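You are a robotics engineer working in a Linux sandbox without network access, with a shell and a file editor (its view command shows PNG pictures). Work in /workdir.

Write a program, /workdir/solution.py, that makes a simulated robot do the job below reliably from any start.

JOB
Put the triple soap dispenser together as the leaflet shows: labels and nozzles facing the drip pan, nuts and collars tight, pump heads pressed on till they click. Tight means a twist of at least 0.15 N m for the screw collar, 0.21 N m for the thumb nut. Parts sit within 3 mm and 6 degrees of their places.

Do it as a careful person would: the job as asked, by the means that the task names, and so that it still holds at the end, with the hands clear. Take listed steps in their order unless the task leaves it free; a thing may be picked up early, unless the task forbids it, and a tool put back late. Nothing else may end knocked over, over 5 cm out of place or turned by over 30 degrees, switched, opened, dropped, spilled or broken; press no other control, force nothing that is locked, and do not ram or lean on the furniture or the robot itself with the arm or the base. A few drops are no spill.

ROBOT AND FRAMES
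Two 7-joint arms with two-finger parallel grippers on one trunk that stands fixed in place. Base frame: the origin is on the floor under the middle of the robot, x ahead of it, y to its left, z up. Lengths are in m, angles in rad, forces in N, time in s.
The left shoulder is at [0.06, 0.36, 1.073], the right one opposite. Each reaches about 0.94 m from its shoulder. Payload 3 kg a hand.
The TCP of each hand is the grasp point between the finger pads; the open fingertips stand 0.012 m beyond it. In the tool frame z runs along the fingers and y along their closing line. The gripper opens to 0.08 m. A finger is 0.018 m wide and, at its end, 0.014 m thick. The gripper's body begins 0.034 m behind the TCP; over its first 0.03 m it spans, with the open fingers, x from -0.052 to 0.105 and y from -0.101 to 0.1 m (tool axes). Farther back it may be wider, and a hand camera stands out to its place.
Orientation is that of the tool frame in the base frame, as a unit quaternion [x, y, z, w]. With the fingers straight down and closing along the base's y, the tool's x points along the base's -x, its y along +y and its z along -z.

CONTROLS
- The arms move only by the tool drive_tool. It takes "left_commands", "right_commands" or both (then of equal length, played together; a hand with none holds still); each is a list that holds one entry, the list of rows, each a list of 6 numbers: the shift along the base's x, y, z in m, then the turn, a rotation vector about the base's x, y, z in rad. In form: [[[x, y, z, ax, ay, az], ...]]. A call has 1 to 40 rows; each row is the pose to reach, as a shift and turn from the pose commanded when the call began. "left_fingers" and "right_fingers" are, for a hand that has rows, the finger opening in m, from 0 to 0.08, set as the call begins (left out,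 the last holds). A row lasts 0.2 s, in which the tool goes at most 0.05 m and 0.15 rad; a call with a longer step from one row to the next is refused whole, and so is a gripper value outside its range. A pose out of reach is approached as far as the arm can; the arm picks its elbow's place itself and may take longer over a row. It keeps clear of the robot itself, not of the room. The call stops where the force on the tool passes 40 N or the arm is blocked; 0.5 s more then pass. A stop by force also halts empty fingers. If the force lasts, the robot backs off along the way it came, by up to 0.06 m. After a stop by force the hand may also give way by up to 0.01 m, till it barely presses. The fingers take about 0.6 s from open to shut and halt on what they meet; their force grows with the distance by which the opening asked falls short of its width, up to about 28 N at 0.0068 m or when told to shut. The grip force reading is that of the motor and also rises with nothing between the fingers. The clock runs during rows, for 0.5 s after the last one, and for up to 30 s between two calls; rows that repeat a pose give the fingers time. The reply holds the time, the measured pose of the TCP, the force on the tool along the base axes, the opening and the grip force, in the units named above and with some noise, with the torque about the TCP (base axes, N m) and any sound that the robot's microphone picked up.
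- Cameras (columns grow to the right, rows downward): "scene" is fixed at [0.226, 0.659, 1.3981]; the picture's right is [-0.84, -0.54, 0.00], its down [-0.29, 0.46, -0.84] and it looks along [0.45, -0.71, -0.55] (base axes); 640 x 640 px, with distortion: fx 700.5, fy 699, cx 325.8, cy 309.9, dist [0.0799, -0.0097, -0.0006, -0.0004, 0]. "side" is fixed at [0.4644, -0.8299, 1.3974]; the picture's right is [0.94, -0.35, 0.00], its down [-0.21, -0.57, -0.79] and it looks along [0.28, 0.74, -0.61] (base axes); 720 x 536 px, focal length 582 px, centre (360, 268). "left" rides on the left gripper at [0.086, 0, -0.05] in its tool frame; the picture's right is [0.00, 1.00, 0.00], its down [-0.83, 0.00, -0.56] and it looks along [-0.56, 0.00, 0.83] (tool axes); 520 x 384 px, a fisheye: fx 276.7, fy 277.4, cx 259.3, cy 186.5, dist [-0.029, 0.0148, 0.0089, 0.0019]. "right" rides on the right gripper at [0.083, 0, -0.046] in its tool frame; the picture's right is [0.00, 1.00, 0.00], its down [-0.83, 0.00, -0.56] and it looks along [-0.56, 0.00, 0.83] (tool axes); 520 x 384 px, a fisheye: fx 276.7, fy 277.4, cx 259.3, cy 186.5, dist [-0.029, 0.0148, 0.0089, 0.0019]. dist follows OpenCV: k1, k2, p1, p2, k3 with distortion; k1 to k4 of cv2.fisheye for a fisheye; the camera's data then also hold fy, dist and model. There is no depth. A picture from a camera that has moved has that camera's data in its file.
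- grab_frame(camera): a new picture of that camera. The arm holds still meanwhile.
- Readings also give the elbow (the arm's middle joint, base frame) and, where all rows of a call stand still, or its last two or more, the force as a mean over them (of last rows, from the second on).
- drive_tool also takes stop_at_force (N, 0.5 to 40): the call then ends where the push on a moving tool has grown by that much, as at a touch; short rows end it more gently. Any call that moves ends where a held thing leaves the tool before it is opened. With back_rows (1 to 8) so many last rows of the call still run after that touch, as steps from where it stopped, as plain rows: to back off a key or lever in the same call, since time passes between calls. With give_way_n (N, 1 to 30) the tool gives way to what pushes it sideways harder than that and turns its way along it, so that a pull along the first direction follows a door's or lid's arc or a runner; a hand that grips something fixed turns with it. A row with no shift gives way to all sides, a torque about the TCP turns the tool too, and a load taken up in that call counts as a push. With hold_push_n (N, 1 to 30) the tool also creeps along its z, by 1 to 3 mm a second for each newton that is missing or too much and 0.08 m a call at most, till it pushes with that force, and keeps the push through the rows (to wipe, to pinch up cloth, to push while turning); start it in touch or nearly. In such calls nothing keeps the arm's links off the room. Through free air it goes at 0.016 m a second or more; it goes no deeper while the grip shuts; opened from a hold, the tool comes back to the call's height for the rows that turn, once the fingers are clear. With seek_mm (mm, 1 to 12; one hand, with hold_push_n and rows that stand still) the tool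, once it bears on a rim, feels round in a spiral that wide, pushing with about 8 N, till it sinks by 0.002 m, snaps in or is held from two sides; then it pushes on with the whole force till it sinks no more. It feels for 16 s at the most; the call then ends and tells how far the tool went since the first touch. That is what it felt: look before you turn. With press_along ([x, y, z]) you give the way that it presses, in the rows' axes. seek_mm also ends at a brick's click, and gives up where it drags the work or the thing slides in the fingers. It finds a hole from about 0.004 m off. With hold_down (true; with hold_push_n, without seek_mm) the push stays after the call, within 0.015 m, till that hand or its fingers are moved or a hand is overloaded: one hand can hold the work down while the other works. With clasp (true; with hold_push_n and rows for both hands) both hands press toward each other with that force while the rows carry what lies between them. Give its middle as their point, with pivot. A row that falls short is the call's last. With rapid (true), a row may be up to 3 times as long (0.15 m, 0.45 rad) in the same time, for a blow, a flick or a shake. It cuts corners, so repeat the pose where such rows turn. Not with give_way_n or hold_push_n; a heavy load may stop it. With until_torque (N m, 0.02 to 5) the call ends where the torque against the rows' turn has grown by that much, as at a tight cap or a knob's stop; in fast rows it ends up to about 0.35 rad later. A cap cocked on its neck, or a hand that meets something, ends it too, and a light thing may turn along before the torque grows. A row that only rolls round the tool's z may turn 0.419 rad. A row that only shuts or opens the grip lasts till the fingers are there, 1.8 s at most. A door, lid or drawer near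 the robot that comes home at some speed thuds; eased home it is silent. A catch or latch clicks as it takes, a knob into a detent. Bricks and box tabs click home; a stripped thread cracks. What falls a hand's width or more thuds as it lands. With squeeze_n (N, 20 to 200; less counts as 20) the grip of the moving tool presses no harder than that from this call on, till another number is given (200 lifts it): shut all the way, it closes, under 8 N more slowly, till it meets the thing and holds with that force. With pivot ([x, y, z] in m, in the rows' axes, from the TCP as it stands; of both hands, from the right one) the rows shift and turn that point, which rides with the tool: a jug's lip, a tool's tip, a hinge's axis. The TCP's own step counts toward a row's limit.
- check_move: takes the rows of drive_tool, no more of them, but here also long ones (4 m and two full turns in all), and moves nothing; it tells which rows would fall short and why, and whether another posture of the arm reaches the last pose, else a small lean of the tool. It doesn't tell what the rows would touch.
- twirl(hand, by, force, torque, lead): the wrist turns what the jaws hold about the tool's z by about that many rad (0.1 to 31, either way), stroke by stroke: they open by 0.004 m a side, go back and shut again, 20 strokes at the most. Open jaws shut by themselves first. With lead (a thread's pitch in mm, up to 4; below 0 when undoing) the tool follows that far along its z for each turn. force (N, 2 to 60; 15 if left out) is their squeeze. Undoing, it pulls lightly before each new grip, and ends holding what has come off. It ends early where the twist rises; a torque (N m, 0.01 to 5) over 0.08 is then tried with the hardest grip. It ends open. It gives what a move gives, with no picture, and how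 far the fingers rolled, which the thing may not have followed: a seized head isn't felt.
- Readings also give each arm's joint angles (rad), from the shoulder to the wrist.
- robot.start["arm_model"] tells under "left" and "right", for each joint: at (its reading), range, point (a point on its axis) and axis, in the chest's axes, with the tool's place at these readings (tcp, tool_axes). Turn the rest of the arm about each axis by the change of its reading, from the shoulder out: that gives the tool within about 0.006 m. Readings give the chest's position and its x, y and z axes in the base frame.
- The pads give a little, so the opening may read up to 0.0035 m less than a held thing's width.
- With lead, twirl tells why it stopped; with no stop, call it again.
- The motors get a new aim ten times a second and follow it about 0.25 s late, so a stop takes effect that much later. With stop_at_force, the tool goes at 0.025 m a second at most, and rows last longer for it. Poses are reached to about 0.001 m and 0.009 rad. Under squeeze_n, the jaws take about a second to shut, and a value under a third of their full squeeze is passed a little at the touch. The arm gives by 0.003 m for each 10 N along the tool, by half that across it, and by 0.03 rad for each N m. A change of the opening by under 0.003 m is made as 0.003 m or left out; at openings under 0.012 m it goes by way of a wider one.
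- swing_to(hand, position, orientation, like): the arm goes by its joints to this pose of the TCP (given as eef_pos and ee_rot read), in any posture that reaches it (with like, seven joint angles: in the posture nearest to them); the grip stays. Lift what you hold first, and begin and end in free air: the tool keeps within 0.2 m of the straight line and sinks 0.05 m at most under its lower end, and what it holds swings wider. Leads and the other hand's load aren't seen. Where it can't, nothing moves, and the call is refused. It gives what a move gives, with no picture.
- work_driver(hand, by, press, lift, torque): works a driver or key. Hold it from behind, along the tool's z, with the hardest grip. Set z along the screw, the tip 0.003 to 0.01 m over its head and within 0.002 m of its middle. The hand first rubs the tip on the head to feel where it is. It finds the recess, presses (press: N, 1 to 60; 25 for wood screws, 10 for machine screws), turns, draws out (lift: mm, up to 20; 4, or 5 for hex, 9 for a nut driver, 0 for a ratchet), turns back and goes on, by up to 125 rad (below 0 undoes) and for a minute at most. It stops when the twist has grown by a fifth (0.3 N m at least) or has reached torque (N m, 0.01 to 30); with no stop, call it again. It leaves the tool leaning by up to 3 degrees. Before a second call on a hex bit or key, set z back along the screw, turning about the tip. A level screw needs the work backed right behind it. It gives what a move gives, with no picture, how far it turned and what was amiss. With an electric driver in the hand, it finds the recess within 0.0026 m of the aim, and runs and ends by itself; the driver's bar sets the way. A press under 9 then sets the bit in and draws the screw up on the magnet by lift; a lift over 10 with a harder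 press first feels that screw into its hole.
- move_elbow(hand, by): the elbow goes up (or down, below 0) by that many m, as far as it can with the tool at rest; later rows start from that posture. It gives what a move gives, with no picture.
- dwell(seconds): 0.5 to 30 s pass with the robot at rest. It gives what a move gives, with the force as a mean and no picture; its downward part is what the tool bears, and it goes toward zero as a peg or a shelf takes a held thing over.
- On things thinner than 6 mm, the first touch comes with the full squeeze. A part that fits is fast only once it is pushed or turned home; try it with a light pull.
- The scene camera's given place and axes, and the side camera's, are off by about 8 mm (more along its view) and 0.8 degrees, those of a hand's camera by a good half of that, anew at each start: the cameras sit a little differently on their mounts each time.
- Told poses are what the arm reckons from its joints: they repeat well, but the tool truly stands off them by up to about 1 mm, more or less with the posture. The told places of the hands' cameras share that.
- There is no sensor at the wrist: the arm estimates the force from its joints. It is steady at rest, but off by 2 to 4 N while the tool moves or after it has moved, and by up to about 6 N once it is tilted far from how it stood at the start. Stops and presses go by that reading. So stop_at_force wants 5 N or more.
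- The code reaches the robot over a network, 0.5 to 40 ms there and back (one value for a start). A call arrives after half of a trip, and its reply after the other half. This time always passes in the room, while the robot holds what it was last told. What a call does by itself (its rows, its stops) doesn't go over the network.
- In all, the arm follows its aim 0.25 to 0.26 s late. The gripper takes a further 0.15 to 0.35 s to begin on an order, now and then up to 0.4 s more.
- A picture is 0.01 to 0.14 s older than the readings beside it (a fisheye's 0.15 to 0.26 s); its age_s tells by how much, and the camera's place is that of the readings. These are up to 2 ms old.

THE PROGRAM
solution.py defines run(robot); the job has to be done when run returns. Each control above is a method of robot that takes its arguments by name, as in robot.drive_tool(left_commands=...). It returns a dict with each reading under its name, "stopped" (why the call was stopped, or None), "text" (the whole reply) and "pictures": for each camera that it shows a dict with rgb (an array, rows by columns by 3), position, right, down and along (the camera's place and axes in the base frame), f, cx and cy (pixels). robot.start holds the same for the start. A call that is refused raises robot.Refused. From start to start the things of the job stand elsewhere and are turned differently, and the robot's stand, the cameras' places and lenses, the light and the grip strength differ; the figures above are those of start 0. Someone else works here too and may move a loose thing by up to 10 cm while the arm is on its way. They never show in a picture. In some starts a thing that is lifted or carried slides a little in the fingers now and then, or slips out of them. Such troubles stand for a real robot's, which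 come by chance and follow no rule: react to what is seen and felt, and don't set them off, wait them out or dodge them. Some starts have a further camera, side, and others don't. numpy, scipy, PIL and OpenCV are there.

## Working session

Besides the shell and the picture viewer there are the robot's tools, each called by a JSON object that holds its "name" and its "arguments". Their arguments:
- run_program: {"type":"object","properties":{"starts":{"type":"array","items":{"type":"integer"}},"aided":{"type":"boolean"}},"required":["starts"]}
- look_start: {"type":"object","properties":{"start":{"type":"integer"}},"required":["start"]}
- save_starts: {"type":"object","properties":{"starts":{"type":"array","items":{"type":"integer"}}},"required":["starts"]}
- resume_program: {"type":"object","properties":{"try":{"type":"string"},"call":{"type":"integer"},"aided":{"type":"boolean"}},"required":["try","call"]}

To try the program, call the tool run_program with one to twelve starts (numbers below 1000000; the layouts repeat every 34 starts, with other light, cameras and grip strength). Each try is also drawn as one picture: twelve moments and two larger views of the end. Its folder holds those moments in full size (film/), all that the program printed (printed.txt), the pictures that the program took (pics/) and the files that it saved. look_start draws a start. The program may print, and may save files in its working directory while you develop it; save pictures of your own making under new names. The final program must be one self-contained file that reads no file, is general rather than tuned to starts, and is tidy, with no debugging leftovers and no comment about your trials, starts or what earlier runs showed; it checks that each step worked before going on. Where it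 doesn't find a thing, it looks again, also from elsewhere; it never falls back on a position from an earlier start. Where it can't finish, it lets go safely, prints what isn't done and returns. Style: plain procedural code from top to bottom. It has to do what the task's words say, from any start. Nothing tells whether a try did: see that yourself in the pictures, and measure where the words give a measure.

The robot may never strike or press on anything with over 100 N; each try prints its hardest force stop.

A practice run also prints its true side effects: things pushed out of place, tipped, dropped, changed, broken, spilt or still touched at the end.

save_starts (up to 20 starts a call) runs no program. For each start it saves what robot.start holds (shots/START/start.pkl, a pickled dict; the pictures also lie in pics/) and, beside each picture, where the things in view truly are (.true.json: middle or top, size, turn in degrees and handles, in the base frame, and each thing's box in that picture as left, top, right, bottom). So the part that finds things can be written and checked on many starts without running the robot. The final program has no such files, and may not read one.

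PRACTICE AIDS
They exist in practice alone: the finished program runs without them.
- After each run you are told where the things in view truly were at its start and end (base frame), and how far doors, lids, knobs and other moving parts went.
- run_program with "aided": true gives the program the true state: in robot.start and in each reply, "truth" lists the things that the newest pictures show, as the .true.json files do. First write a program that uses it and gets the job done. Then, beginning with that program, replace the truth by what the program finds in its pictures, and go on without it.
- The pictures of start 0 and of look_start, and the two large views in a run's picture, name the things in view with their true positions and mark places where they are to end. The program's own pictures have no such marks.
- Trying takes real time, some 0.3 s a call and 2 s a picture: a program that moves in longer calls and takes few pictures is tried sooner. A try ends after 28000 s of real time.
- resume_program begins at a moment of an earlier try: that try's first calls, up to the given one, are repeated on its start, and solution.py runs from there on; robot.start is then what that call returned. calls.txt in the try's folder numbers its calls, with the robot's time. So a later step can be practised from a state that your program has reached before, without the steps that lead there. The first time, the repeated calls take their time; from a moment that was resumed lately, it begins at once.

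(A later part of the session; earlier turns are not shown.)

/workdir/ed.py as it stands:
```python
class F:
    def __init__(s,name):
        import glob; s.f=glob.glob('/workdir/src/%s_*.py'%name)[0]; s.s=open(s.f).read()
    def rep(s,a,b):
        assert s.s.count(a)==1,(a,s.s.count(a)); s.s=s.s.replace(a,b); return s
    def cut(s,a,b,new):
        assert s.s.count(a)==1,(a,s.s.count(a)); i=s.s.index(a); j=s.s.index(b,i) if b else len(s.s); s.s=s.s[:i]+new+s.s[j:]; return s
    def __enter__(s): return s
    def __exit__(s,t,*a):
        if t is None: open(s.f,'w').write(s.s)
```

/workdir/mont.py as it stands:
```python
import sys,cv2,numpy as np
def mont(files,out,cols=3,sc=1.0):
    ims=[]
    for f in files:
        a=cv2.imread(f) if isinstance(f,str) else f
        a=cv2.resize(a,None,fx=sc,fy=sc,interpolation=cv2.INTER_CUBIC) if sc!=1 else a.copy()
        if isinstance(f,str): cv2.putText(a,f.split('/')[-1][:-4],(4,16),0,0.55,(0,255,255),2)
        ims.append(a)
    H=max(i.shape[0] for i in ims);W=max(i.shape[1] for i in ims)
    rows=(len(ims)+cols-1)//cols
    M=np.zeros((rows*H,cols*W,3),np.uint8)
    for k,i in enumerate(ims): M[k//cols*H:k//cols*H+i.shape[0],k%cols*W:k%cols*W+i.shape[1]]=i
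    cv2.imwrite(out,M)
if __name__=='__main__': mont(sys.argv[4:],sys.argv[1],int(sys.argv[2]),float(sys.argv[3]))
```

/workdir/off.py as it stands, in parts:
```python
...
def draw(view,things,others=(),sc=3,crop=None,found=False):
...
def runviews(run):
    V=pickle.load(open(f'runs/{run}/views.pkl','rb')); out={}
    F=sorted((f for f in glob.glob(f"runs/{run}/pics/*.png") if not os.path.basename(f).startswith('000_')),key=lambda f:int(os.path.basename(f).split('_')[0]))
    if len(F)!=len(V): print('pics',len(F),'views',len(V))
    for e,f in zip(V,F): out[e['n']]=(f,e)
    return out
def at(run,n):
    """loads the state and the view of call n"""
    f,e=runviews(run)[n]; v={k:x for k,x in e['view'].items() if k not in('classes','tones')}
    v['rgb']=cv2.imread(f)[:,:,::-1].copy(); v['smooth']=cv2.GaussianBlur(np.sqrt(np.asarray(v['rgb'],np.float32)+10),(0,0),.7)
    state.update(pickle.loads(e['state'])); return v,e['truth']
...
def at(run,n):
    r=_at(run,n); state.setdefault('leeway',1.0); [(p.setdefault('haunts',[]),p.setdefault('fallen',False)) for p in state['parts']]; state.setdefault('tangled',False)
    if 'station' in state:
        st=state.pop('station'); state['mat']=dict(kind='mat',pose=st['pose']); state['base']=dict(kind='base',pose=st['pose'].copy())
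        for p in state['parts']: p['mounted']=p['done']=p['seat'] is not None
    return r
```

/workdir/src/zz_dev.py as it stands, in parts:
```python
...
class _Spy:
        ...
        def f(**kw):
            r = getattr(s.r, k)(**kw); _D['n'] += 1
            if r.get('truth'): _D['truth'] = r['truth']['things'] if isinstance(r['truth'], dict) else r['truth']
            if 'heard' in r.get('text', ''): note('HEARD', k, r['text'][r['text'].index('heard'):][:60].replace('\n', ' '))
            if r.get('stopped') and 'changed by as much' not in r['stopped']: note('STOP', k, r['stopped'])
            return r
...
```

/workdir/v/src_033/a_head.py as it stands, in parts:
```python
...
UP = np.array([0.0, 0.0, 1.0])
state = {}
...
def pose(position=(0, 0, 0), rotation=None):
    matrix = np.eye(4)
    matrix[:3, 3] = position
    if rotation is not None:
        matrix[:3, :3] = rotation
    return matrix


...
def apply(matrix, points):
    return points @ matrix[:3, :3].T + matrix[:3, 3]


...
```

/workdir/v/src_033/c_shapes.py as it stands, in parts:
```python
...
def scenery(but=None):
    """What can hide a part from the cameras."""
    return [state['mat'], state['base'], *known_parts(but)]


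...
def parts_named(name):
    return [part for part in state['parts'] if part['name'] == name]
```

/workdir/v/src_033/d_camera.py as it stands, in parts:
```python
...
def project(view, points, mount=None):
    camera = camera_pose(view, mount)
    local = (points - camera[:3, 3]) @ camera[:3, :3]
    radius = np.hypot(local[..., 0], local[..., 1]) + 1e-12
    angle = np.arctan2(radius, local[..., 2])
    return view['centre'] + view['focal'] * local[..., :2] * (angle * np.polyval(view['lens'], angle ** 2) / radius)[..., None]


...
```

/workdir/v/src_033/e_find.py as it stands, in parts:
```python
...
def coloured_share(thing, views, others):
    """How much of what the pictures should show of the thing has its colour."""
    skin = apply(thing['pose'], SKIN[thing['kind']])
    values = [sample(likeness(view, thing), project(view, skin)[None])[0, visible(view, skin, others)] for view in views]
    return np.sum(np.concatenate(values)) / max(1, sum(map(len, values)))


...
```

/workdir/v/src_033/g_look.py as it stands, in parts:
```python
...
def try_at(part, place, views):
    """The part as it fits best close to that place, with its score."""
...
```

```bash
cd /workdir && cat > t65.py <<'EOF'
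from off import *
def case(run,n):
    R=runviews(run); ns=[k for k in R if k<=n][-3:]
    vs=[at(run,k)[0] for k in ns]; v,T=at(run,ns[-1]); return vs,T
def hanging(place):
    return [place@pose((0,0,.006),Rotation.from_euler('xyz',(roll,-tilt,yaw),degrees=True).as_matrix())@pose((0,0,-.004))
            for tilt,roll,yaw in itertools.product((25,50),(-25,0,25),(-20,0,20))]
def test(run,n,y=None,pics=None):
    vs,T=case(run,n); base=state['base']['pose']
    head=[p for p in parts_named('head') if not p['done']][0]
    for pump in parts_named('pump'):
        if y is not None and abs(pump['pose'][1,3]-y)>.02: continue
        if y is None and any(np.linalg.norm((h['pose']-pump['pose'])[:2,3])<.03 for h in parts_named('head') if h['pose'] is not None): continue
        if y is not None:
            head=min(parts_named('head'),key=lambda h:np.linalg.norm((h['pose']-pump['pose'])[:2,3])); head['lost']=True
        place=pose(pump['pose'][:3,3]+.024*UP,base[:3,:3]); t0=time.time()
        res=sorted([try_at(dict(head,fallen=False),h,vs) for h in hanging(place)],key=score_of,reverse=True)
        print(run,n,'%.2f'%pump['pose'][1,3],'%.0fs'%(time.time()-t0),*['| %.2f c%.2f %s'%(tr['score'],coloured_share(tr,vs,scenery()),Rotation.from_matrix(tr['pose'][:3,:3]).as_euler('xyz',degrees=True).round()) for tr in res[:3]],flush=True)
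        if pics is not None:
            for v in vs:
                c=project(v,place[:3,3]); a=draw(v,[res[0]],scenery(),sc=3); pics.append(cv2.getRectSubPix(a,(300,300),(float(round(c[0]*3)),float(round(c[1]*3)))))
            pickle.dump((res[0]['pose'],head['number']),open(f'v/hang_{run}_{n}.pkl','wb'))
if __name__=='__main__':
  if sys.argv[1]=='h':
    out=[]
    test('036_start142',861,0,out); test('036_start142',880,0,out); test('032_start102',795,-.03,out); test('032_start102',811,-.03,out)
    cv2.imwrite('v/o.png',np.vstack([np.hstack(out[i:i+6]) for i in range(0,len(out),6)]))
  else:
    for run in sys.argv[1:]:
        ns=[int(l.split()[0]) for l in open(f'runs/{run}/log.txt') if 'home collar' in l]
        test(run,ns[-1])
EOF
export OMP_NUM_THREADS=1; grep -n "confirm head 0.[01]" runs/036_start142/log.txt | cut -c1-200; (python t65.py 036_start136 036_start137 036_start138 036_start139 036_start140 036_start147 032_start105 032_start107 > v/b.txt & sleep 2; python t65.py h > v/a.txt;  wait); cat v/a.txt v/b.txt
```

```text
256:904 t1903 confirm head 0.13 0.23 -0.002175 [0.000 0.985 -0.011] TRUTH(err [-195.7 -95.4 -5.6] tilt 18/0 dyaw 77)
265:959 t1993 confirm head 0.06863 0.22 -0.02548 [0.508 0.259 0.005] TRUTH(err [-193.6 -99.0 -0.7] tilt 22/0 dyaw 76)
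276:1030 t2116 confirm head 0.06731 0.25 -0.01544 [-0.290 0.641 -0.000] TRUTH(err [-194.5 -98.6 -1.0] tilt 21/0 dyaw 76)
416:1625 t3052 confirm head 0.05376 0.13 0.02921 [-0.076 -0.175 -0.012] TRUTH(err [-7.8 -21.1 -0.2] tilt 13/13 dyaw -11)
447:1747 t3244 confirm head 0.16 0.76 -0.005468 [-0.360 -0.463 -0.323] TRUTH(err [-35.7 -16.5 16.6] tilt 1/53 dyaw 130)
469:1905 t3564 confirm head 0.07895 0.10 -0.0261 [-0.327 -0.154 0.004] TRUTH(err [22.8 -9.0 13.9] tilt 70/84 dyaw 110)
036_start142 861 -0.00 6s | 0.31 c0.96 [ 27. -46.  -6.] | 0.31 c0.97 [ 26. -47.  -6.] | 0.31 c0.97 [ 27. -47.  -6.]
036_start142 880 -0.00 1s | 0.50 c0.82 [ 27. -55.  16.] | 0.30 c0.79 [ 25. -50.  -0.] | 0.27 c0.79 [  4. -56.  17.]
032_start102 795 -0.03 6s | 0.14 c0.85 [ -1. -46.  37.] | 0.14 c0.85 [ 15. -45.  35.] | 0.12 c0.69 [-32. -41. -19.]
032_start102 811 -0.03 6s | 0.15 c0.78 [ 27. -34.  -5.] | 0.15 c0.85 [ 12. -49.  -8.] | 0.12 c0.84 [-30. -58. -13.]
036_start136 709 -0.03 6s | 0.13 c0.50 [ 26. -48. -19.] | 0.05 c0.51 [-30. -55.  28.] | 0.03 c0.40 [ 24. -24.  21.]
036_start136 709 -0.10 5s | 0.08 c0.38 [ 24. -57. -18.] | 0.06 c0.44 [-44. -51.  44.] | 0.06 c0.39 [ -3. -52. -12.]
036_start136 709 -0.17 2s | 0.09 c0.25 [-30. -25.  31.] | 0.07 c0.30 [  2. -29. -19.] | 0.06 c0.24 [-10. -48. -26.]
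036_start137 759 0.07 6s | 0.09 c0.64 [-18. -45. -26.] | 0.09 c0.52 [ -0. -19.  25.] | 0.09 c0.66 [ 16. -50. -13.]
036_start137 759 0.00 6s | 0.09 c0.64 [ 24. -51. -19.] | 0.09 c0.61 [ 21. -54.  -1.] | 0.05 c0.49 [  3. -23. -25.]
036_start137 759 -0.07 3s | 0.10 c0.34 [  3. -19.  19.] | 0.09 c0.34 [ -0. -15.  10.] | 0.08 c0.25 [-21. -14.  26.]
036_start138 789 0.07 6s | 0.10 c0.71 [ 19. -51. -17.] | 0.10 c0.68 [-17. -46. -26.] | 0.10 c0.60 [  9. -26.  -7.]
036_start138 789 0.00 6s | 0.30 c0.70 [ 54. -60. -58.] | 0.07 c0.53 [-39. -51.  42.] | 0.04 c0.57 [ -0. -50. -19.]
036_start138 789 -0.07 3s | 0.11 c0.38 [ 30. -16.  26.] | 0.09 c0.42 [-24. -19.  18.] | 0.08 c0.35 [-28. -24. -19.]
036_start139 717 -0.13 4s | 0.06 c0.40 [-17. -43.  17.] | 0.06 c0.39 [ -8. -33.  25.] | 0.06 c0.37 [ 18. -31. -20.]
036_start139 717 -0.20 4s | 0.03 c0.22 [ -8. -42.  18.] | 0.02 c0.19 [  3. -47.   0.] | 0.01 c0.19 [ 24. -50.   0.]
036_start139 717 -0.27 4s | 0.05 c0.18 [ 28. -12.  22.] | 0.04 c0.22 [-21. -21.  21.] | 0.03 c0.21 [ -6. -31.   6.]
036_start140 722 0.12 5s | 0.05 c0.65 [  0. -20. -12.] | 0.05 c0.71 [ 25. -50. -20.] | 0.04 c0.71 [-25. -50. -20.]
036_start140 722 0.05 4s | 0.25 c0.73 [ 41. -66. -44.] | 0.05 c0.59 [ -1. -50. -19.] | 0.05 c0.55 [-35. -52.  34.]
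036_start140 722 -0.02 2s | 0.12 c0.46 [ 22. -30.  29.] | 0.12 c0.44 [  3. -27.  23.] | 0.11 c0.37 [-28. -25. -16.]
036_start147 761 0.02 5s | 0.08 c0.51 [ -5. -15.  22.] | 0.05 c0.62 [  2. -50. -21.] | 0.04 c0.61 [-24. -49.  20.]
036_start147 761 -0.05 4s | 0.14 c0.60 [ 27. -57. -26.] | 0.08 c0.55 [ -8. -55.  10.] | 0.06 c0.49 [-24. -46. -25.]
036_start147 761 -0.12 2s | 0.09 c0.30 [ -3. -15.  21.] | 0.07 c0.30 [  0. -10.   4.] | 0.06 c0.25 [ 30. -23.  -1.]
032_start105 689 -0.13 5s | 0.07 c0.30 [  9. -36. -17.] | 0.03 c0.34 [-27. -25.  20.] | 0.03 c0.33 [ -1. -24.  20.]
032_start105 689 -0.20 3s | 0.09 c0.28 [ 10. -40. -13.] | 0.05 c0.21 [ 15. -35. -23.] | 0.04 c0.26 [ -1. -37. -21.]
032_start105 689 -0.27 1s | 0.09 c0.32 [  8. -29. -40.] | 0.06 c0.22 [ 19. -33. -23.] | 0.04 c0.13 [ 24. -24.  20.]
032_start107 646 0.07 5s | 0.08 c0.71 [ -1. -49. -11.] | 0.07 c0.60 [  6. -16.   2.] | 0.05 c0.72 [ 22. -51. -17.]
032_start107 646 0.00 4s | 0.08 c0.60 [-31. -47. -22.] | 0.05 c0.59 [ 25. -50. -20.] | 0.05 c0.59 [  2. -51. -21.]
032_start107 646 -0.07 3s | 0.09 c0.39 [ 22. -16.  22.] | 0.09 c0.34 [-28. -22.  -9.] | 0.07 c0.38 [-22. -57. -24.]
```

View /workdir/v/o.png

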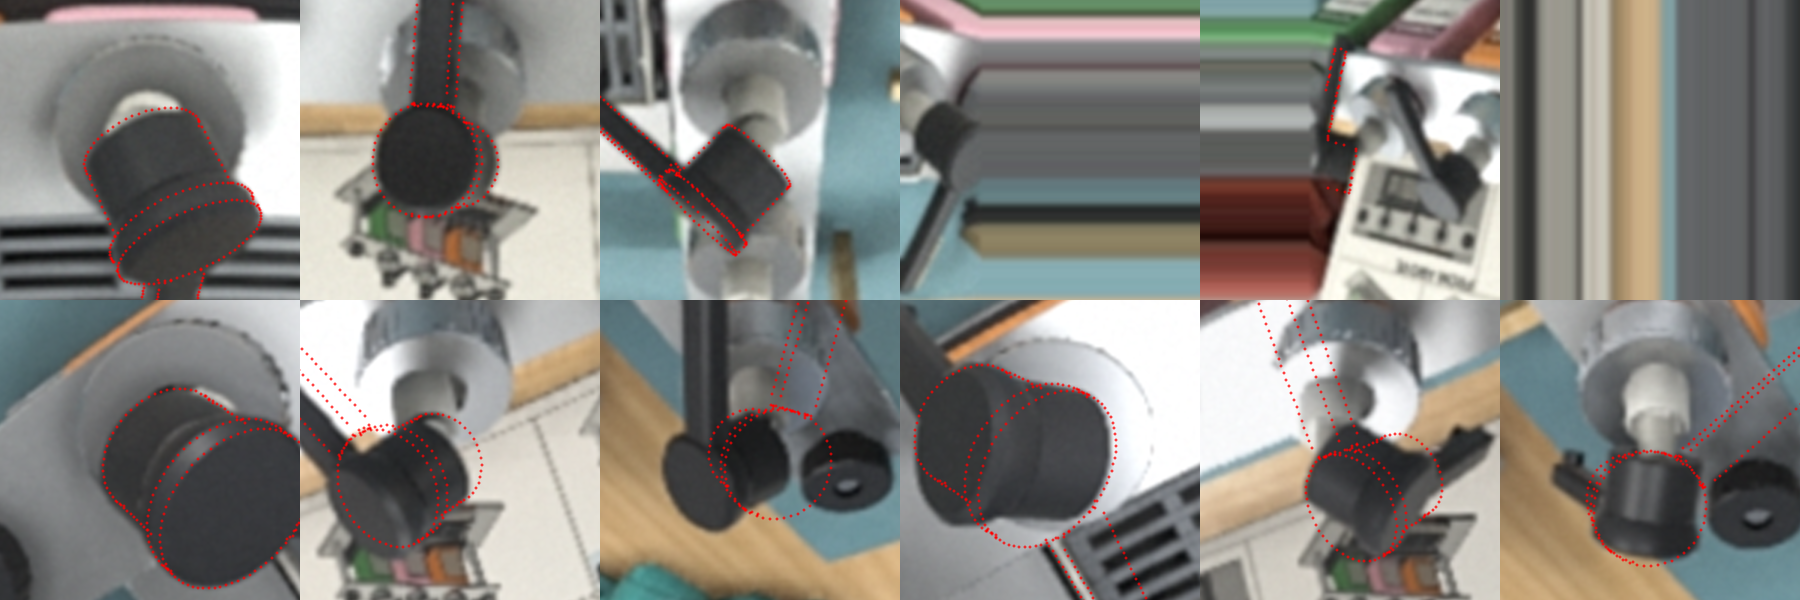

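```bash
cd /workdir && cp -r src v/src_036 && cat > e.py <<'EOF'
from ed import F
with F('g') as f:
    f.rep('''def find_in(views, parts):''','''def search_stem(head, views):
    """Looks for a head that was last seen at a pump's stem and may hang askew on it. Returns it as it scores best, in a list."""
    tops = [apply(pump['pose'], 0.03 * UP) for pump in parts_named('pump') if pump['mounted']]
    tops = [top for top in tops if np.linalg.norm(top - head['pose'][:3, 3]) < 0.03]
    turns = Rotation.from_euler('xyz', list(itertools.product(range(-30, 31, 15), range(-60, 0, 14), range(-96, 97, 12))), degrees=True)
    places = [pose(top, rotation) @ pose(-0.004 * UP) for top in tops for rotation in turns.as_matrix()]
    places.sort(key=lambda place: -coloured_share(dict(head, pose=place), views, scenery()))
    trials = [try_at(dict(head, fallen=False), place, views) for place in places[:12]]
    for trial in trials:
        trial['score'] *= max(0, coloured_share(trial, views, scenery()) - 0.65) / 0.22
    return trials


def find_in(views, parts):''')
EOF
PYTHONPATH=. python e.py && cat > t66.py <<'EOF'
from t65 import *
def test(run,n,y=None,pics=None):
    vs,T=case(run,n); base=state['base']['pose']
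    head=[p for p in parts_named('head') if not p['done']][0]
    for pump in parts_named('pump'):
        if y is not None and abs(pump['pose'][1,3]-y)>.02: continue
        if y is None and any(np.linalg.norm((h['pose']-pump['pose'])[:2,3])<.03 for h in parts_named('head') if h['pose'] is not None): continue
        if y is not None:
            head=min(parts_named('head'),key=lambda h:np.linalg.norm((h['pose']-pump['pose'])[:2,3])); head['lost']=True
        place=pose(pump['pose'][:3,3]+.024*UP,base[:3,:3]); t0=time.time()
        res=search_stem(dict(head,pose=place),vs); order=np.argsort([-r['score'] for r in res]); res=[res[i] for i in order]
        print(run,n,'%.2f'%pump['pose'][1,3],'%.0fs'%(time.time()-t0),order[:3],*['| %.2f c%.2f %s'%(tr['score'],coloured_share(tr,vs,scenery()),Rotation.from_matrix(tr['pose'][:3,:3]).as_euler('xyz',degrees=True).round()) for tr in res[:3]],flush=True)
        if pics is not None:
            for v in vs:
                c=project(v,place[:3,3]); a=draw(v,[res[0]],scenery(),sc=3); pics.append(cv2.getRectSubPix(a,(300,300),(float(round(c[0]*3)),float(round(c[1]*3)))))
            pickle.dump((res[0]['pose'],head['number']),open(f'v/hang_{run}_{n}.pkl','wb'))
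if sys.argv[1]=='h':
    out=[]
    test('036_start142',861,0,out); test('036_start142',880,0,out); test('032_start102',795,-.03,out); test('032_start102',811,-.03,out)
    cv2.imwrite('v/o.png',np.vstack([np.hstack(out[i:i+6]) for i in range(0,len(out),6)]))
else:
    for run in sys.argv[1:]:
        ns=[int(l.split()[0]) for l in open(f'runs/{run}/log.txt') if 'home collar' in l]
        test(run,ns[-1])
EOF
export OMP_NUM_THREADS=1; (python t66.py 036_start136 036_start137 036_start138 036_start140 036_start147 032_start107 > v/b.txt & sleep 2; python t66.py h > v/a.txt;  wait); cat v/a.txt v/b.txt
```

```text
036_start142 861 -0.00 10s [9 2 0] | 0.45 c0.97 [ 26. -47.  -6.] | 0.45 c0.97 [ 27. -47.  -6.] | 0.45 c0.97 [ 27. -47.  -6.]
036_start142 880 -0.00 4s [2 1 0] | 0.39 c0.81 [  1. -60.  47.] | 0.36 c0.82 [ 33. -52.   7.] | 0.34 c0.79 [  8. -59.  39.]
032_start102 795 -0.03 10s [3 2 8] | 0.21 c0.92 [-19. -44.  64.] | 0.20 c0.91 [ 21. -51.  40.] | 0.18 c0.90 [ -5. -43.  50.]
032_start102 811 -0.03 10s [ 0  3 10] | 0.18 c0.88 [-47. -27. -66.] | 0.13 c0.87 [-41. -41. -69.] | 0.12 c0.81 [-29. -47. -96.]
036_start136 709 -0.03 11s [6 0 2] | 0.00 c0.66 [ 37. -59. -53.] | -0.00 c0.58 [ 30. -59. -62.] | 0.00 c0.57 [ 13. -58. -48.]
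036_start136 709 -0.10 10s [0 1 2] | 0.00 c0.52 [  1. -31. -49.] | 0.00 c0.49 [-30.  -5. -48.] | 0.00 c0.50 [ -0.  -3. -60.]
036_start136 709 -0.17 6s [0 1 2] | 0.00 c0.21 [ -46.  -15. -101.] | 0.00 c0.16 [-47.  -7. -94.] | 0.00 c0.21 [-15. -18. -96.]
036_start137 759 0.07 11s [7 5 1] | 0.06 c0.74 [ -4. -67.  22.] | 0.04 c0.78 [ 25. -59.   1.] | 0.02 c0.72 [ 33. -61.  21.]
036_start137 759 0.00 10s [ 3 10  0] | 0.09 c0.73 [ 37. -65. -39.] | 0.06 c0.70 [ 20. -69. -21.] | 0.03 c0.73 [ 27. -60. -45.]
036_start137 759 -0.07 6s [0 1 2] | 0.00 c0.46 [ -19.  -41. -106.] | 0.00 c0.38 [ -11.  -26. -117.] | 0.00 c0.38 [ -24.  -19. -115.]
036_start138 789 0.07 11s [0 2 3] | 0.03 c0.70 [  7. -48. -14.] | 0.02 c0.71 [ 28. -47. -36.] | 0.01 c0.71 [ -0. -46. -23.]
036_start138 789 0.00 11s [0 5 2] | 0.06 c0.70 [ 55. -60. -59.] | 0.04 c0.68 [ 40. -68. -42.] | 0.00 c0.65 [ 29. -60. -60.]
036_start138 789 -0.07 7s [0 1 2] | 0.00 c0.53 [ 19. -21.  81.] | 0.00 c0.55 [ 18. -22.  93.] | 0.00 c0.52 [ 14. -24.  93.]
036_start140 722 0.12 11s [8 5 4] | 0.04 c0.72 [  0. -55. -21.] | 0.03 c0.73 [ 13. -60. -22.] | 0.02 c0.73 [-29. -46.  47.]
036_start140 722 0.05 11s [7 8 4] | 0.05 c0.69 [ 41. -67. -42.] | 0.04 c0.71 [-12. -57. -40.] | 0.03 c0.68 [ 20. -68. -37.]
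036_start140 722 -0.02 6s [ 3  8 11] | 0.03 c0.69 [ -25.  -51. -103.] | 0.01 c0.67 [ -16.  -57. -112.] | 0.01 c0.66 [-24. -31. -69.]
036_start147 761 0.02 12s [0 3 4] | 0.02 c0.71 [ 34. -56.   9.] | 0.01 c0.69 [ 13. -57.  20.] | 0.01 c0.67 [ -1. -60.  25.]
036_start147 761 -0.05 11s [0 7 6] | 0.02 c0.66 [ 39. -66. -42.] | 0.01 c0.66 [ 27. -69. -29.] | 0.00 c0.65 [ 33. -68. -35.]
036_start147 761 -0.12 6s [0 1 2] | 0.00 c0.33 [  -0.  -45. -108.] | 0.00 c0.42 [ 14. -48.  74.] | 0.00 c0.29 [ -28.  -22. -100.]
032_start107 646 0.07 11s [8 7 3] | 0.02 c0.72 [ 14. -45. -36.] | 0.02 c0.72 [ 31. -59. -36.] | 0.02 c0.72 [  0. -46. -24.]
032_start107 646 0.00 11s [10 11  0] | 0.05 c0.69 [ 41. -66. -44.] | 0.05 c0.71 [ 21. -59. -63.] | 0.04 c0.71 [ 46. -60. -61.]
032_start107 646 -0.07 8s [3 0 1] | 0.00 c0.65 [ 30. -18.  96.] | 0.00 c0.61 [ 26. -19.  79.] | 0.00 c0.63 [31. -4. 60.]
```

View /workdir/v/o.png

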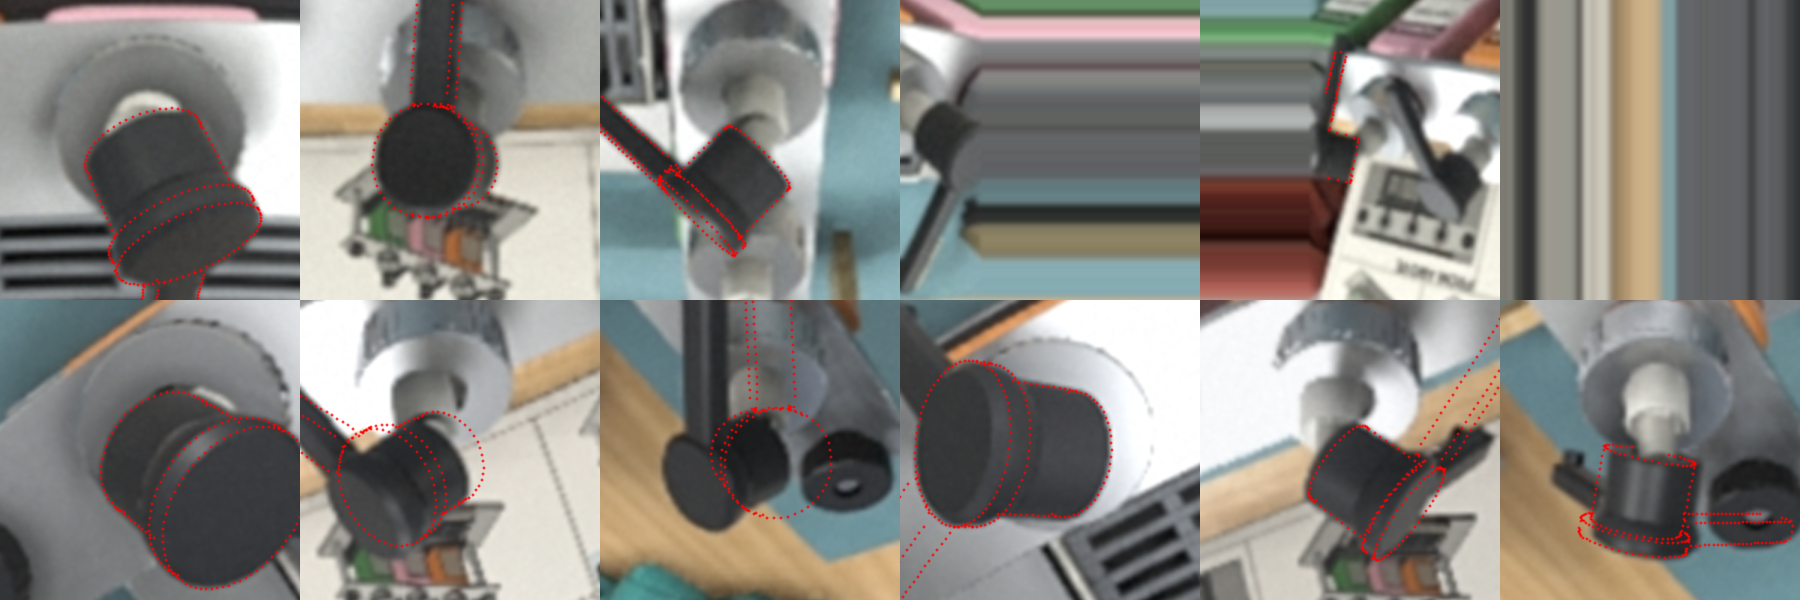

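```bash
cd /workdir && cat > e.py <<'EOF'
from ed import F
with F('g') as f:
    f.rep('''Rotation.from_euler('xyz', list(itertools.product(range(-30, 31, 15), range(-60, 0, 14), range(-96, 97, 12))), degrees=True)''',
          '''Rotation.from_euler('zyz', list(itertools.product(range(-96, 97, 12), (-28, -52), range(0, 360, 15))), degrees=True)''')
EOF
PYTHONPATH=. python e.py; export OMP_NUM_THREADS=1; (python t66.py 036_start137 036_start138 > v/b.txt & sleep 2; python t66.py h > v/a.txt;  wait); cat v/a.txt v/b.txt
```

```text
036_start142 861 -0.00 18s [1 9 6] | 0.45 c0.97 [ 26. -47.  -6.] | 0.44 c0.96 [ 27. -46.  -6.] | 0.44 c0.96 [ 26. -46.  -6.]
036_start142 880 -0.00 7s [9 0 4] | 0.32 c0.80 [-21. -57.  70.] | 0.27 c0.79 [ -1. -58.  43.] | 0.23 c0.82 [ 31. -51.   3.]
032_start102 795 -0.03 18s [5 9 4] | 0.22 c0.92 [-19. -44.  64.] | 0.20 c0.92 [ 25. -50.  40.] | 0.18 c0.92 [-24. -40.  66.]
032_start102 811 -0.03 18s [0 1 2] | 0.27 c0.90 [  15.  -54. -161.] | 0.27 c0.91 [  17.  -52. -155.] | 0.22 c0.88 [   0.  -53. -135.]
036_start137 759 0.07 19s [2 5 7] | 0.01 c0.67 [ 12. -50.  35.] | 0.01 c0.67 [ 17. -52.   9.] | 0.00 c0.66 [ 26. -46. -35.]
036_start137 759 0.00 18s [0 1 5] | 0.07 c0.73 [ 59.  -6. -88.] | 0.05 c0.71 [ 60.  -0. -91.] | 0.04 c0.71 [ 54.  -5. -93.]
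036_start137 759 -0.07 11s [0 1 2] | 0.00 c0.40 [-51. -10. -97.] | 0.00 c0.49 [ -28.  -37. -101.] | 0.00 c0.37 [-57. -27. -91.]
036_start138 789 0.07 19s [0 2 5] | 0.02 c0.71 [ 11. -52. -16.] | 0.02 c0.71 [ 27. -47. -36.] | 0.02 c0.70 [ -2. -53. -12.]
036_start138 789 0.00 19s [0 1 2] | 0.00 c0.64 [ -0. -53. -43.] | 0.00 c0.63 [ 15. -51. -49.] | 0.00 c0.62 [-16. -50. -40.]
036_start138 789 -0.07 12s [0 1 2] | 0.00 c0.61 [ 49. -15.  88.] | 0.00 c0.63 [ 38. -41.  70.] | 0.00 c0.59 [ 42. -31.  75.]
```

View /workdir/v/o.png

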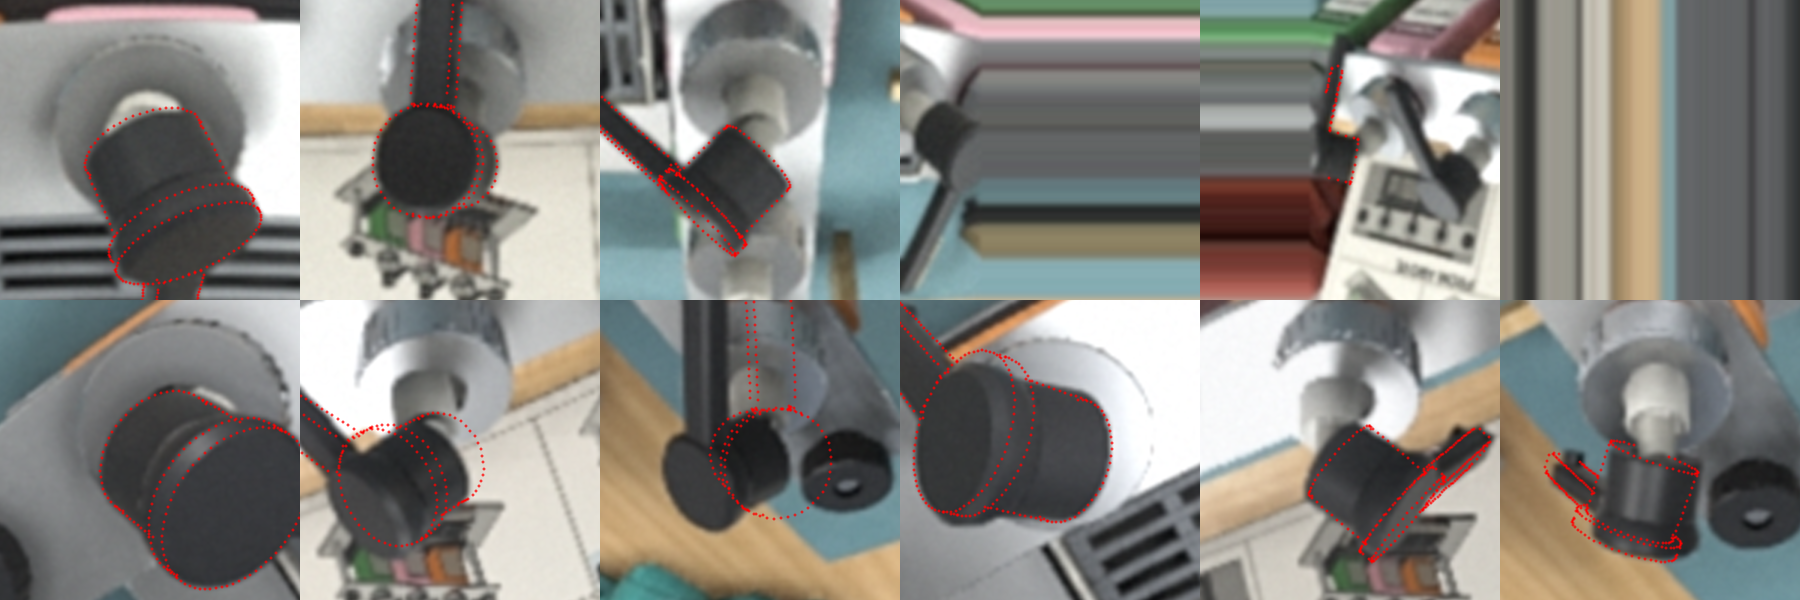

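```bash
cd /workdir && sed -n '/PLAN head/,$p' runs/036_start142/log.txt | cut -c1-190 | head -24; for s in 136 137 138 139 140 141 147 152 153; do echo "-- $s"; sed -n '/PLAN head/,$p' runs/036_start$s/log.txt | awk '/PLAN head/{printf "\n%s %s: ",$7,$NF} /held head/{printf "h%s(%s %s %s) ",$5,$9,$10,$11} /lowered head/{printf "L%s ",$5} /sought head/{printf "S%s ",$7} /MISHAP/{printf "MISHAP "}'; echo; done
```

```text
735 t1631 PLAN head right 1.07 seat [-0.006 0.309 -0.951 0.810 -0.293 0.769] [0.002 0.309 -0.951 0.743 0.067 0.921] 0.0628
743 t1655 confirm head 0.71 0.86 0.50 [0.081 0.379 -0.004] TRUTH(err [-0.676 0.301 -0.022] tilt 1/0 dyaw 1)
747 t1660 confirm head 0.50 0.95 0.31 [-0.262 0.453 0.212] TRUTH(err [-0.933 0.633 0.216] tilt 2/0 dyaw 1)
748 t1662 gripped head 0.0626 0.0628 35.00 [-1.4 -1.3 0.1]
754 t1669 held head 0.53 [0.092 0.137 -0.826] [-0.167 -0.050 0.752] TRUTH(err [-0.172 0.638 0.726] tilt 0/1 dyaw 0) 0.0626
756 t1672 lowered head 0.86 True [-0.0000 0.0000]
760 t1677 confirm head 0.70 0.89 0.50 [0.823 -0.005 -0.021] TRUTH(err [-0.995 -0.245 0.191] tilt 0/2 dyaw 1)
768 t1693 HEARD drive_tool heard: snap
771 t1698 press True 6.15
788 t1721 base 0.82 [0.106 -0.065 -0.017] 0.002294 [0.763 -0.001 0.749]
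788 t1721 confirm head 0.55 0.96 0.41 [0.613 -0.310 0.261] TRUTH(err [0.571 -0.825 -0.025] tilt 0/0 dyaw 1)
788 t1721 home head True 0.26
788 t1721 PLAN head left 2.26 seat [0.574 0.004 -0.819 0.607 -0.291 0.772] [0.574 -0.004 -0.819 0.721 -0.003 0.924] 0.0084
794 t1741 confirm head 0.44 0.84 0.42 [0.361 0.386 0.036] TRUTH(err [0.096 -0.468 -0.551] tilt 1/0 dyaw -0)
798 t1746 confirm head 0.47 0.91 0.18 [-1.010 0.325 0.089] TRUTH(err [-0.6 0.2 1.9] tilt 6/0 dyaw -1)
800 t1749 gripped head 0.0081 0.0084 34.90 [-1.4 0.2 1.9]
807 t1756 held head 0.64 [-0.109 -0.047 -0.146] [0.023 0.197 0.246] TRUTH(err [0.0 -0.9 2.1] tilt 0/6 dyaw -1) 0.0081
809 t1760 lowered head 1.41 True [0.0000 0.0000]
813 t1764 confirm head 0.36 0.96 0.11 [-0.4 -1.9 -0.1] TRUTH(err [0.4 -2.7 10.5] tilt 11/50 dyaw -10)
823 t1777 STOP drive_tool stopped in row 4 (left hand): the force on the tool passed its limit at 40 N (the readings are from after the stop); the commanded pose is now the measured one
828 t1785 press False -2.95
845 t1807 base 0.75 [0.091 0.434 -0.012] 0.02859 [0.764 -0.001 0.749]
845 t1807 confirm head 0.22 0.78 0.08328 [-0.097 -0.247 -0.645] TRUTH(err [-0.6 -1.6 11.7] tilt 10/51 dyaw -14)
845 t1807 MISHAP the head is not where it was
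-- 136

seat 0.0233: h0.45([-0.064 -0.171 -0.122]) L0.04861 
seat 0.0233: h0.46([-0.071 -0.008 -0.019]) L1.46 
seat 0.0628: h0.47([0.137 -0.675 -0.212]) L-0.29 
-- 137

seat 0.0084: h0.36([-0.002 -0.288 -0.001]) L1.61 
seat 0.0628: h0.53([0.052 -0.084 0.137]) L0.11 
seat 0.0628: h0.60([0.2 -1.5 -1.3]) L2.58 
-- 138

spare 0.0233: h0.61([-0.026 -0.529 0.004]) L0.02846 
seat 0.0233: h0.68([0.1 -0.6 -1.5]) L0.68 
seat 0.0628: h0.67([0.081 -0.477 -0.163]) L-0.10 
seat 0.0628: h0.55([0.3 -2.7 -1.3]) L0.55 
-- 139

seat 0.0233: MISHAP 
seat 0.0233: h0.64([-0.036 -0.422 -0.142]) L1.77 
seat 0.0628: h0.63([0.233 -0.306 -0.828]) L2.37 
seat 0.0628: h0.53([-0.003 -0.764 0.275]) L6.27 h0.51([0.084 -0.464 -0.328]) L6.21 h0.63([0.2 -2.8 -1.2]) L0.95 
-- 140

spare 0.0233: h0.53([-0.087 -0.381 -0.021]) L0.85 
seat 0.0233: h0.59([0.3 2.4 -1.9]) L1.62 
seat 0.0628: h0.58([0.161 -0.820 -0.565]) L1.26 
spare 0.0628: h0.34([-0.228 0.572 0.847]) L1.68 
seat 0.0233: h0.48([-0.032 -0.484 0.522]) L2.08 
-- 141

seat 0.0233: h0.71([0.034 -0.255 -0.520]) L0.57 
seat 0.0628: h0.53([0.133 -0.344 -0.162]) L0.16 
seat 0.0628: h0.67([0.296 -0.533 -0.348]) L1.21 
-- 147

seat 0.0084: h0.08([0.0029 0.0114 -0.0120]) L1.12 
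seat 0.0628: h0.55([0.264 1.065 -0.543]) L1.08 
seat 0.0628: h0.49([-0.1 0.9 1.4]) L2.92 
-- 152

spare 0.0233: h0.51([-0.025 -0.085 0.505]) L0.31 
seat 0.0233: h0.49([-0.6 0.9 2.0]) L6.29 h0.52([0.001 0.055 0.379]) L6.91 h0.53([-0.044 -0.028 -0.315]) L6.07 h0.53([-0.074 -0.147 0.058]) L1.80 
seat 0.0628: h0.48([0.018 -0.352 -0.130]) L2.82 
seat 0.0233: h0.36([0.076 -0.215 -0.192]) L7.63 h0.42([0.058 -0.055 -0.104]) L3.09 
-- 153

seat 0.0084: h0.16([-0.005 0.070 0.189]) L0.0189 
seat 0.0628: h0.59([0.2 -1.7 -1.1]) L1.71 MISHAP 
seat 0.0084: h0.32([-0.012 -0.755 0.109]) L-0.07427 
```

```bash
cd /workdir && cat scan.py; grep -h "SCAN" runs/033_start*/log.txt | head -40 | cut -c1-200
```

```text
_put_down = put_down
_SC = {'k': 0, 'seen': set()}
def put_down(plan, place, way, snug):
    hand, part, kind = plan['hand'], plan['part'], plan['part']['kind']
    if kind != 'head' or not snug or part['number'] in _SC['seen']:
        return _put_down(plan, place, way, snug)
    _SC['seen'].add(part['number']); _SC['k'] += 1
    step = 0.002 if (_SC['k'] + int(1000 * state['bias']['right'][0] * 1e3)) % 2 else 0.004
    rise = (way['lifted'] - way['tool'])[2, 3] + 0.002
    def tool_at(height, aside=(0, 0)):
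        return shifted(place, (*aside, height)) @ np.linalg.inv(plan['held'])
    def miss():
        return (tool_pose(hand) @ plan['held'] - place)[:3, 3]
    above = shifted(tool_at(0), (way['out'] - way['tool'])[:3, 3])
    pass_over(hand, above, opening(hand), obstacles(part), lambda corner: carry(plan, corner, step=0.03), apply(plan['held'], SKIN[kind]))
    refit_held(plan)
    carry(plan, tool_at(rise), step=0.015, stop_at_force=8)
    look(hand); note('SCAN0', step, 1000 * miss())
    ey = unit(tool_pose(hand)[:2, 1]); ex = np.array([ey[1], -ey[0]])
    if ex @ tool_pose(hand)[:2, 0] < 0: ex = -ex
    live = {(1, 0): 1, (-1, 0): 1, (0, 1): 1, (0, -1): 1}
    for r in (0, 1.25, 2.5, 3.75):
        for d in (list(live) if r else [(0, 0)]):
            if r and not live[d]: continue
            aside = r * (d[0] * ex + d[1] * ey) / 1000
            carry(plan, tool_at(rise, aside), step=0.01)
            before = miss()
            carry(plan, tool_at(-0.005, aside), step=step, stop_at_force=6)
            m = miss(); f = state['readings'][hand + '_ft_force']
            note('SCAN', r * d[0], r * d[1], 'pre %.1f %.1f' % (1000 * before[:2] @ ex, 1000 * before[:2] @ ey), 'end %.1f %.1f %.1f' % (1000 * m[:2] @ ex, 1000 * m[:2] @ ey, 1000 * m[2]), f)
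            carry(plan, shifted(tool_pose(hand), (rise - m[2]) * UP), step=0.01)
            if m[2] > 0.0042:
                if r: live[d] = 0
                carry(plan, tool_at(rise), step=0.01)
                look(hand)
    carry(plan, tool_at(rise), step=0.01)
    look(hand); note('SCAN1', 1000 * miss())
    return _put_down(plan, place, way, snug)
732 t1698 SCAN0 0.004 [0.4 0.2 12.2]
734 t1701 SCAN 0 0 pre 0.3 -0.3 end 0.2 -0.3 0.2 [-0.1 1.6 1.6]
737 t1704 SCAN 1.25 0 pre 1.0 -0.1 end 0.8 -0.3 0.1 [0.300 0.900 -0.400]
740 t1708 SCAN -1.25 0 pre -0.4 0.4 end -1.0 0.5 -0.9 [0.8 0.9 -1.5]
743 t1711 SCAN 0 1.25 pre 0.6 1.0 end 0.2 1.2 -1.1 [1.5 0.7 0.8]
746 t1714 SCAN 0 -1.25 pre -0.6 -1.3 end 0.3 -1.6 -1.1 [0.5 0.3 6.5]
749 t1718 SCAN 2.50 0 pre 2.2 -0.2 end 1.6 -0.5 -1.6 [0.500 0.300 0.200]
752 t1722 SCAN -2.50 0 pre -2.1 0.6 end -1.9 -0.4 -1.2 [-0.6 -0.7 1.3]
755 t1725 SCAN 0 2.50 pre 0.2 1.9 end 1.2 1.6 5.0 [0.2 0.1 1.7]
761 t1731 SCAN 0 -2.50 pre 0.2 -2.7 end 0.3 -2.8 4.9 [1.8 0.7 1.5]
767 t1736 SCAN 3.75 0 pre 3.7 0.5 end 3.6 -0.2 4.9 [2.3 0.7 1.4]
773 t1741 SCAN -3.75 0 pre -4.0 -0.1 end -3.2 0.3 -1.3 [1.7 -0.4 1.5]
777 t1743 SCAN1 [0.0 0.5 12.5]
832 t1815 SCAN0 0.002 [0.6 -0.0 11.7]
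834 t1818 SCAN 0 0 pre 0.5 0.3 end 0.1 -0.2 -1.4 [1.7 0.9 2.0]
837 t1822 SCAN 1.25 0 pre 1.1 -0.5 end 0.4 -0.5 -1.0 [1.7 0.5 2.0]
840 t1826 SCAN -1.25 0 pre -1.0 -0.5 end -1.3 -0.6 -0.9 [1.1 1.3 1.2]
843 t1830 SCAN 0 1.25 pre 0.4 1.1 end 0.4 1.1 -0.7 [1.0 0.8 1.4]
846 t1835 SCAN 0 -1.25 pre -0.2 -1.1 end -0.5 -1.5 -1.1 [0.5 1.7 1.6]
849 t1838 SCAN 2.50 0 pre 2.6 0.2 end 2.2 -0.2 3.2 [1.7 0.6 0.2]
852 t1842 SCAN -2.50 0 pre -2.2 0.5 end -2.9 -0.1 6.1 [1.2 1.7 1.5]
858 t1847 SCAN 0 2.50 pre -0.2 1.9 end 0.4 2.4 5.5 [0.3 1.3 1.3]
864 t1852 SCAN 0 -2.50 pre 0.1 -2.6 end -0.4 -3.5 5.8 [0.5 0.5 2.4]
870 t1857 SCAN 3.75 0 pre 3.9 -0.3 end 3.4 -0.4 3.5 [-0.2 1.9 2.6]
874 t1860 SCAN1 [-0.2 0.2 12.3]
929 t1928 SCAN0 0.004 [-0.2 0.0 12.0]
931 t1930 SCAN 0 0 pre -0.0 0.1 end -0.7 0.4 0.8 [0.3 1.7 -0.8]
934 t1933 SCAN 1.25 0 pre 1.5 0.3 end 0.2 0.7 1.2 [-0.6 2.0 -1.8]
937 t1937 SCAN -1.25 0 pre -1.5 0.0 end -1.6 -0.0 0.8 [1.0 2.3 1.0]
940 t1940 SCAN 0 1.25 pre 0.7 1.6 end 0.8 0.7 0.2 [0.2 2.2 0.8]
943 t1943 SCAN 0 -1.25 pre -0.2 -1.2 end -0.0 -1.8 6.7 [0.4 2.2 0.6]
949 t1948 SCAN 2.50 0 pre 2.2 0.0 end 1.8 0.1 4.7 [0.700 0.400 1.100]
955 t1952 SCAN -2.50 0 pre -2.1 -0.1 end -2.6 -0.7 7.4 [1.8 1.4 2.7]
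961 t1957 SCAN 0 2.50 pre -0.0 3.0 end 0.5 2.2 0.5 [1.3 0.6 1.4]
964 t1960 SCAN 0 3.75 pre -0.4 3.8 end 0.2 2.9 0.5 [2.0 1.6 2.0]
968 t1963 SCAN1 [-0.1 0.5 12.6]
654 t1457 SCAN0 0.002 [-0.2 0.8 11.8]
656 t1460 SCAN 0 0 pre 0.1 -0.5 end -0.3 -0.2 1.6 [0.1 -2.2 -0.8]
659 t1464 SCAN 1.25 0 pre 0.7 -0.3 end 0.8 -1.0 1.8 [0.100 -0.300 0.800]
662 t1468 SCAN -1.25 0 pre -1.3 0.0 end -1.2 -0.8 0.9 [-0.500 -0.500 -0.500]
```

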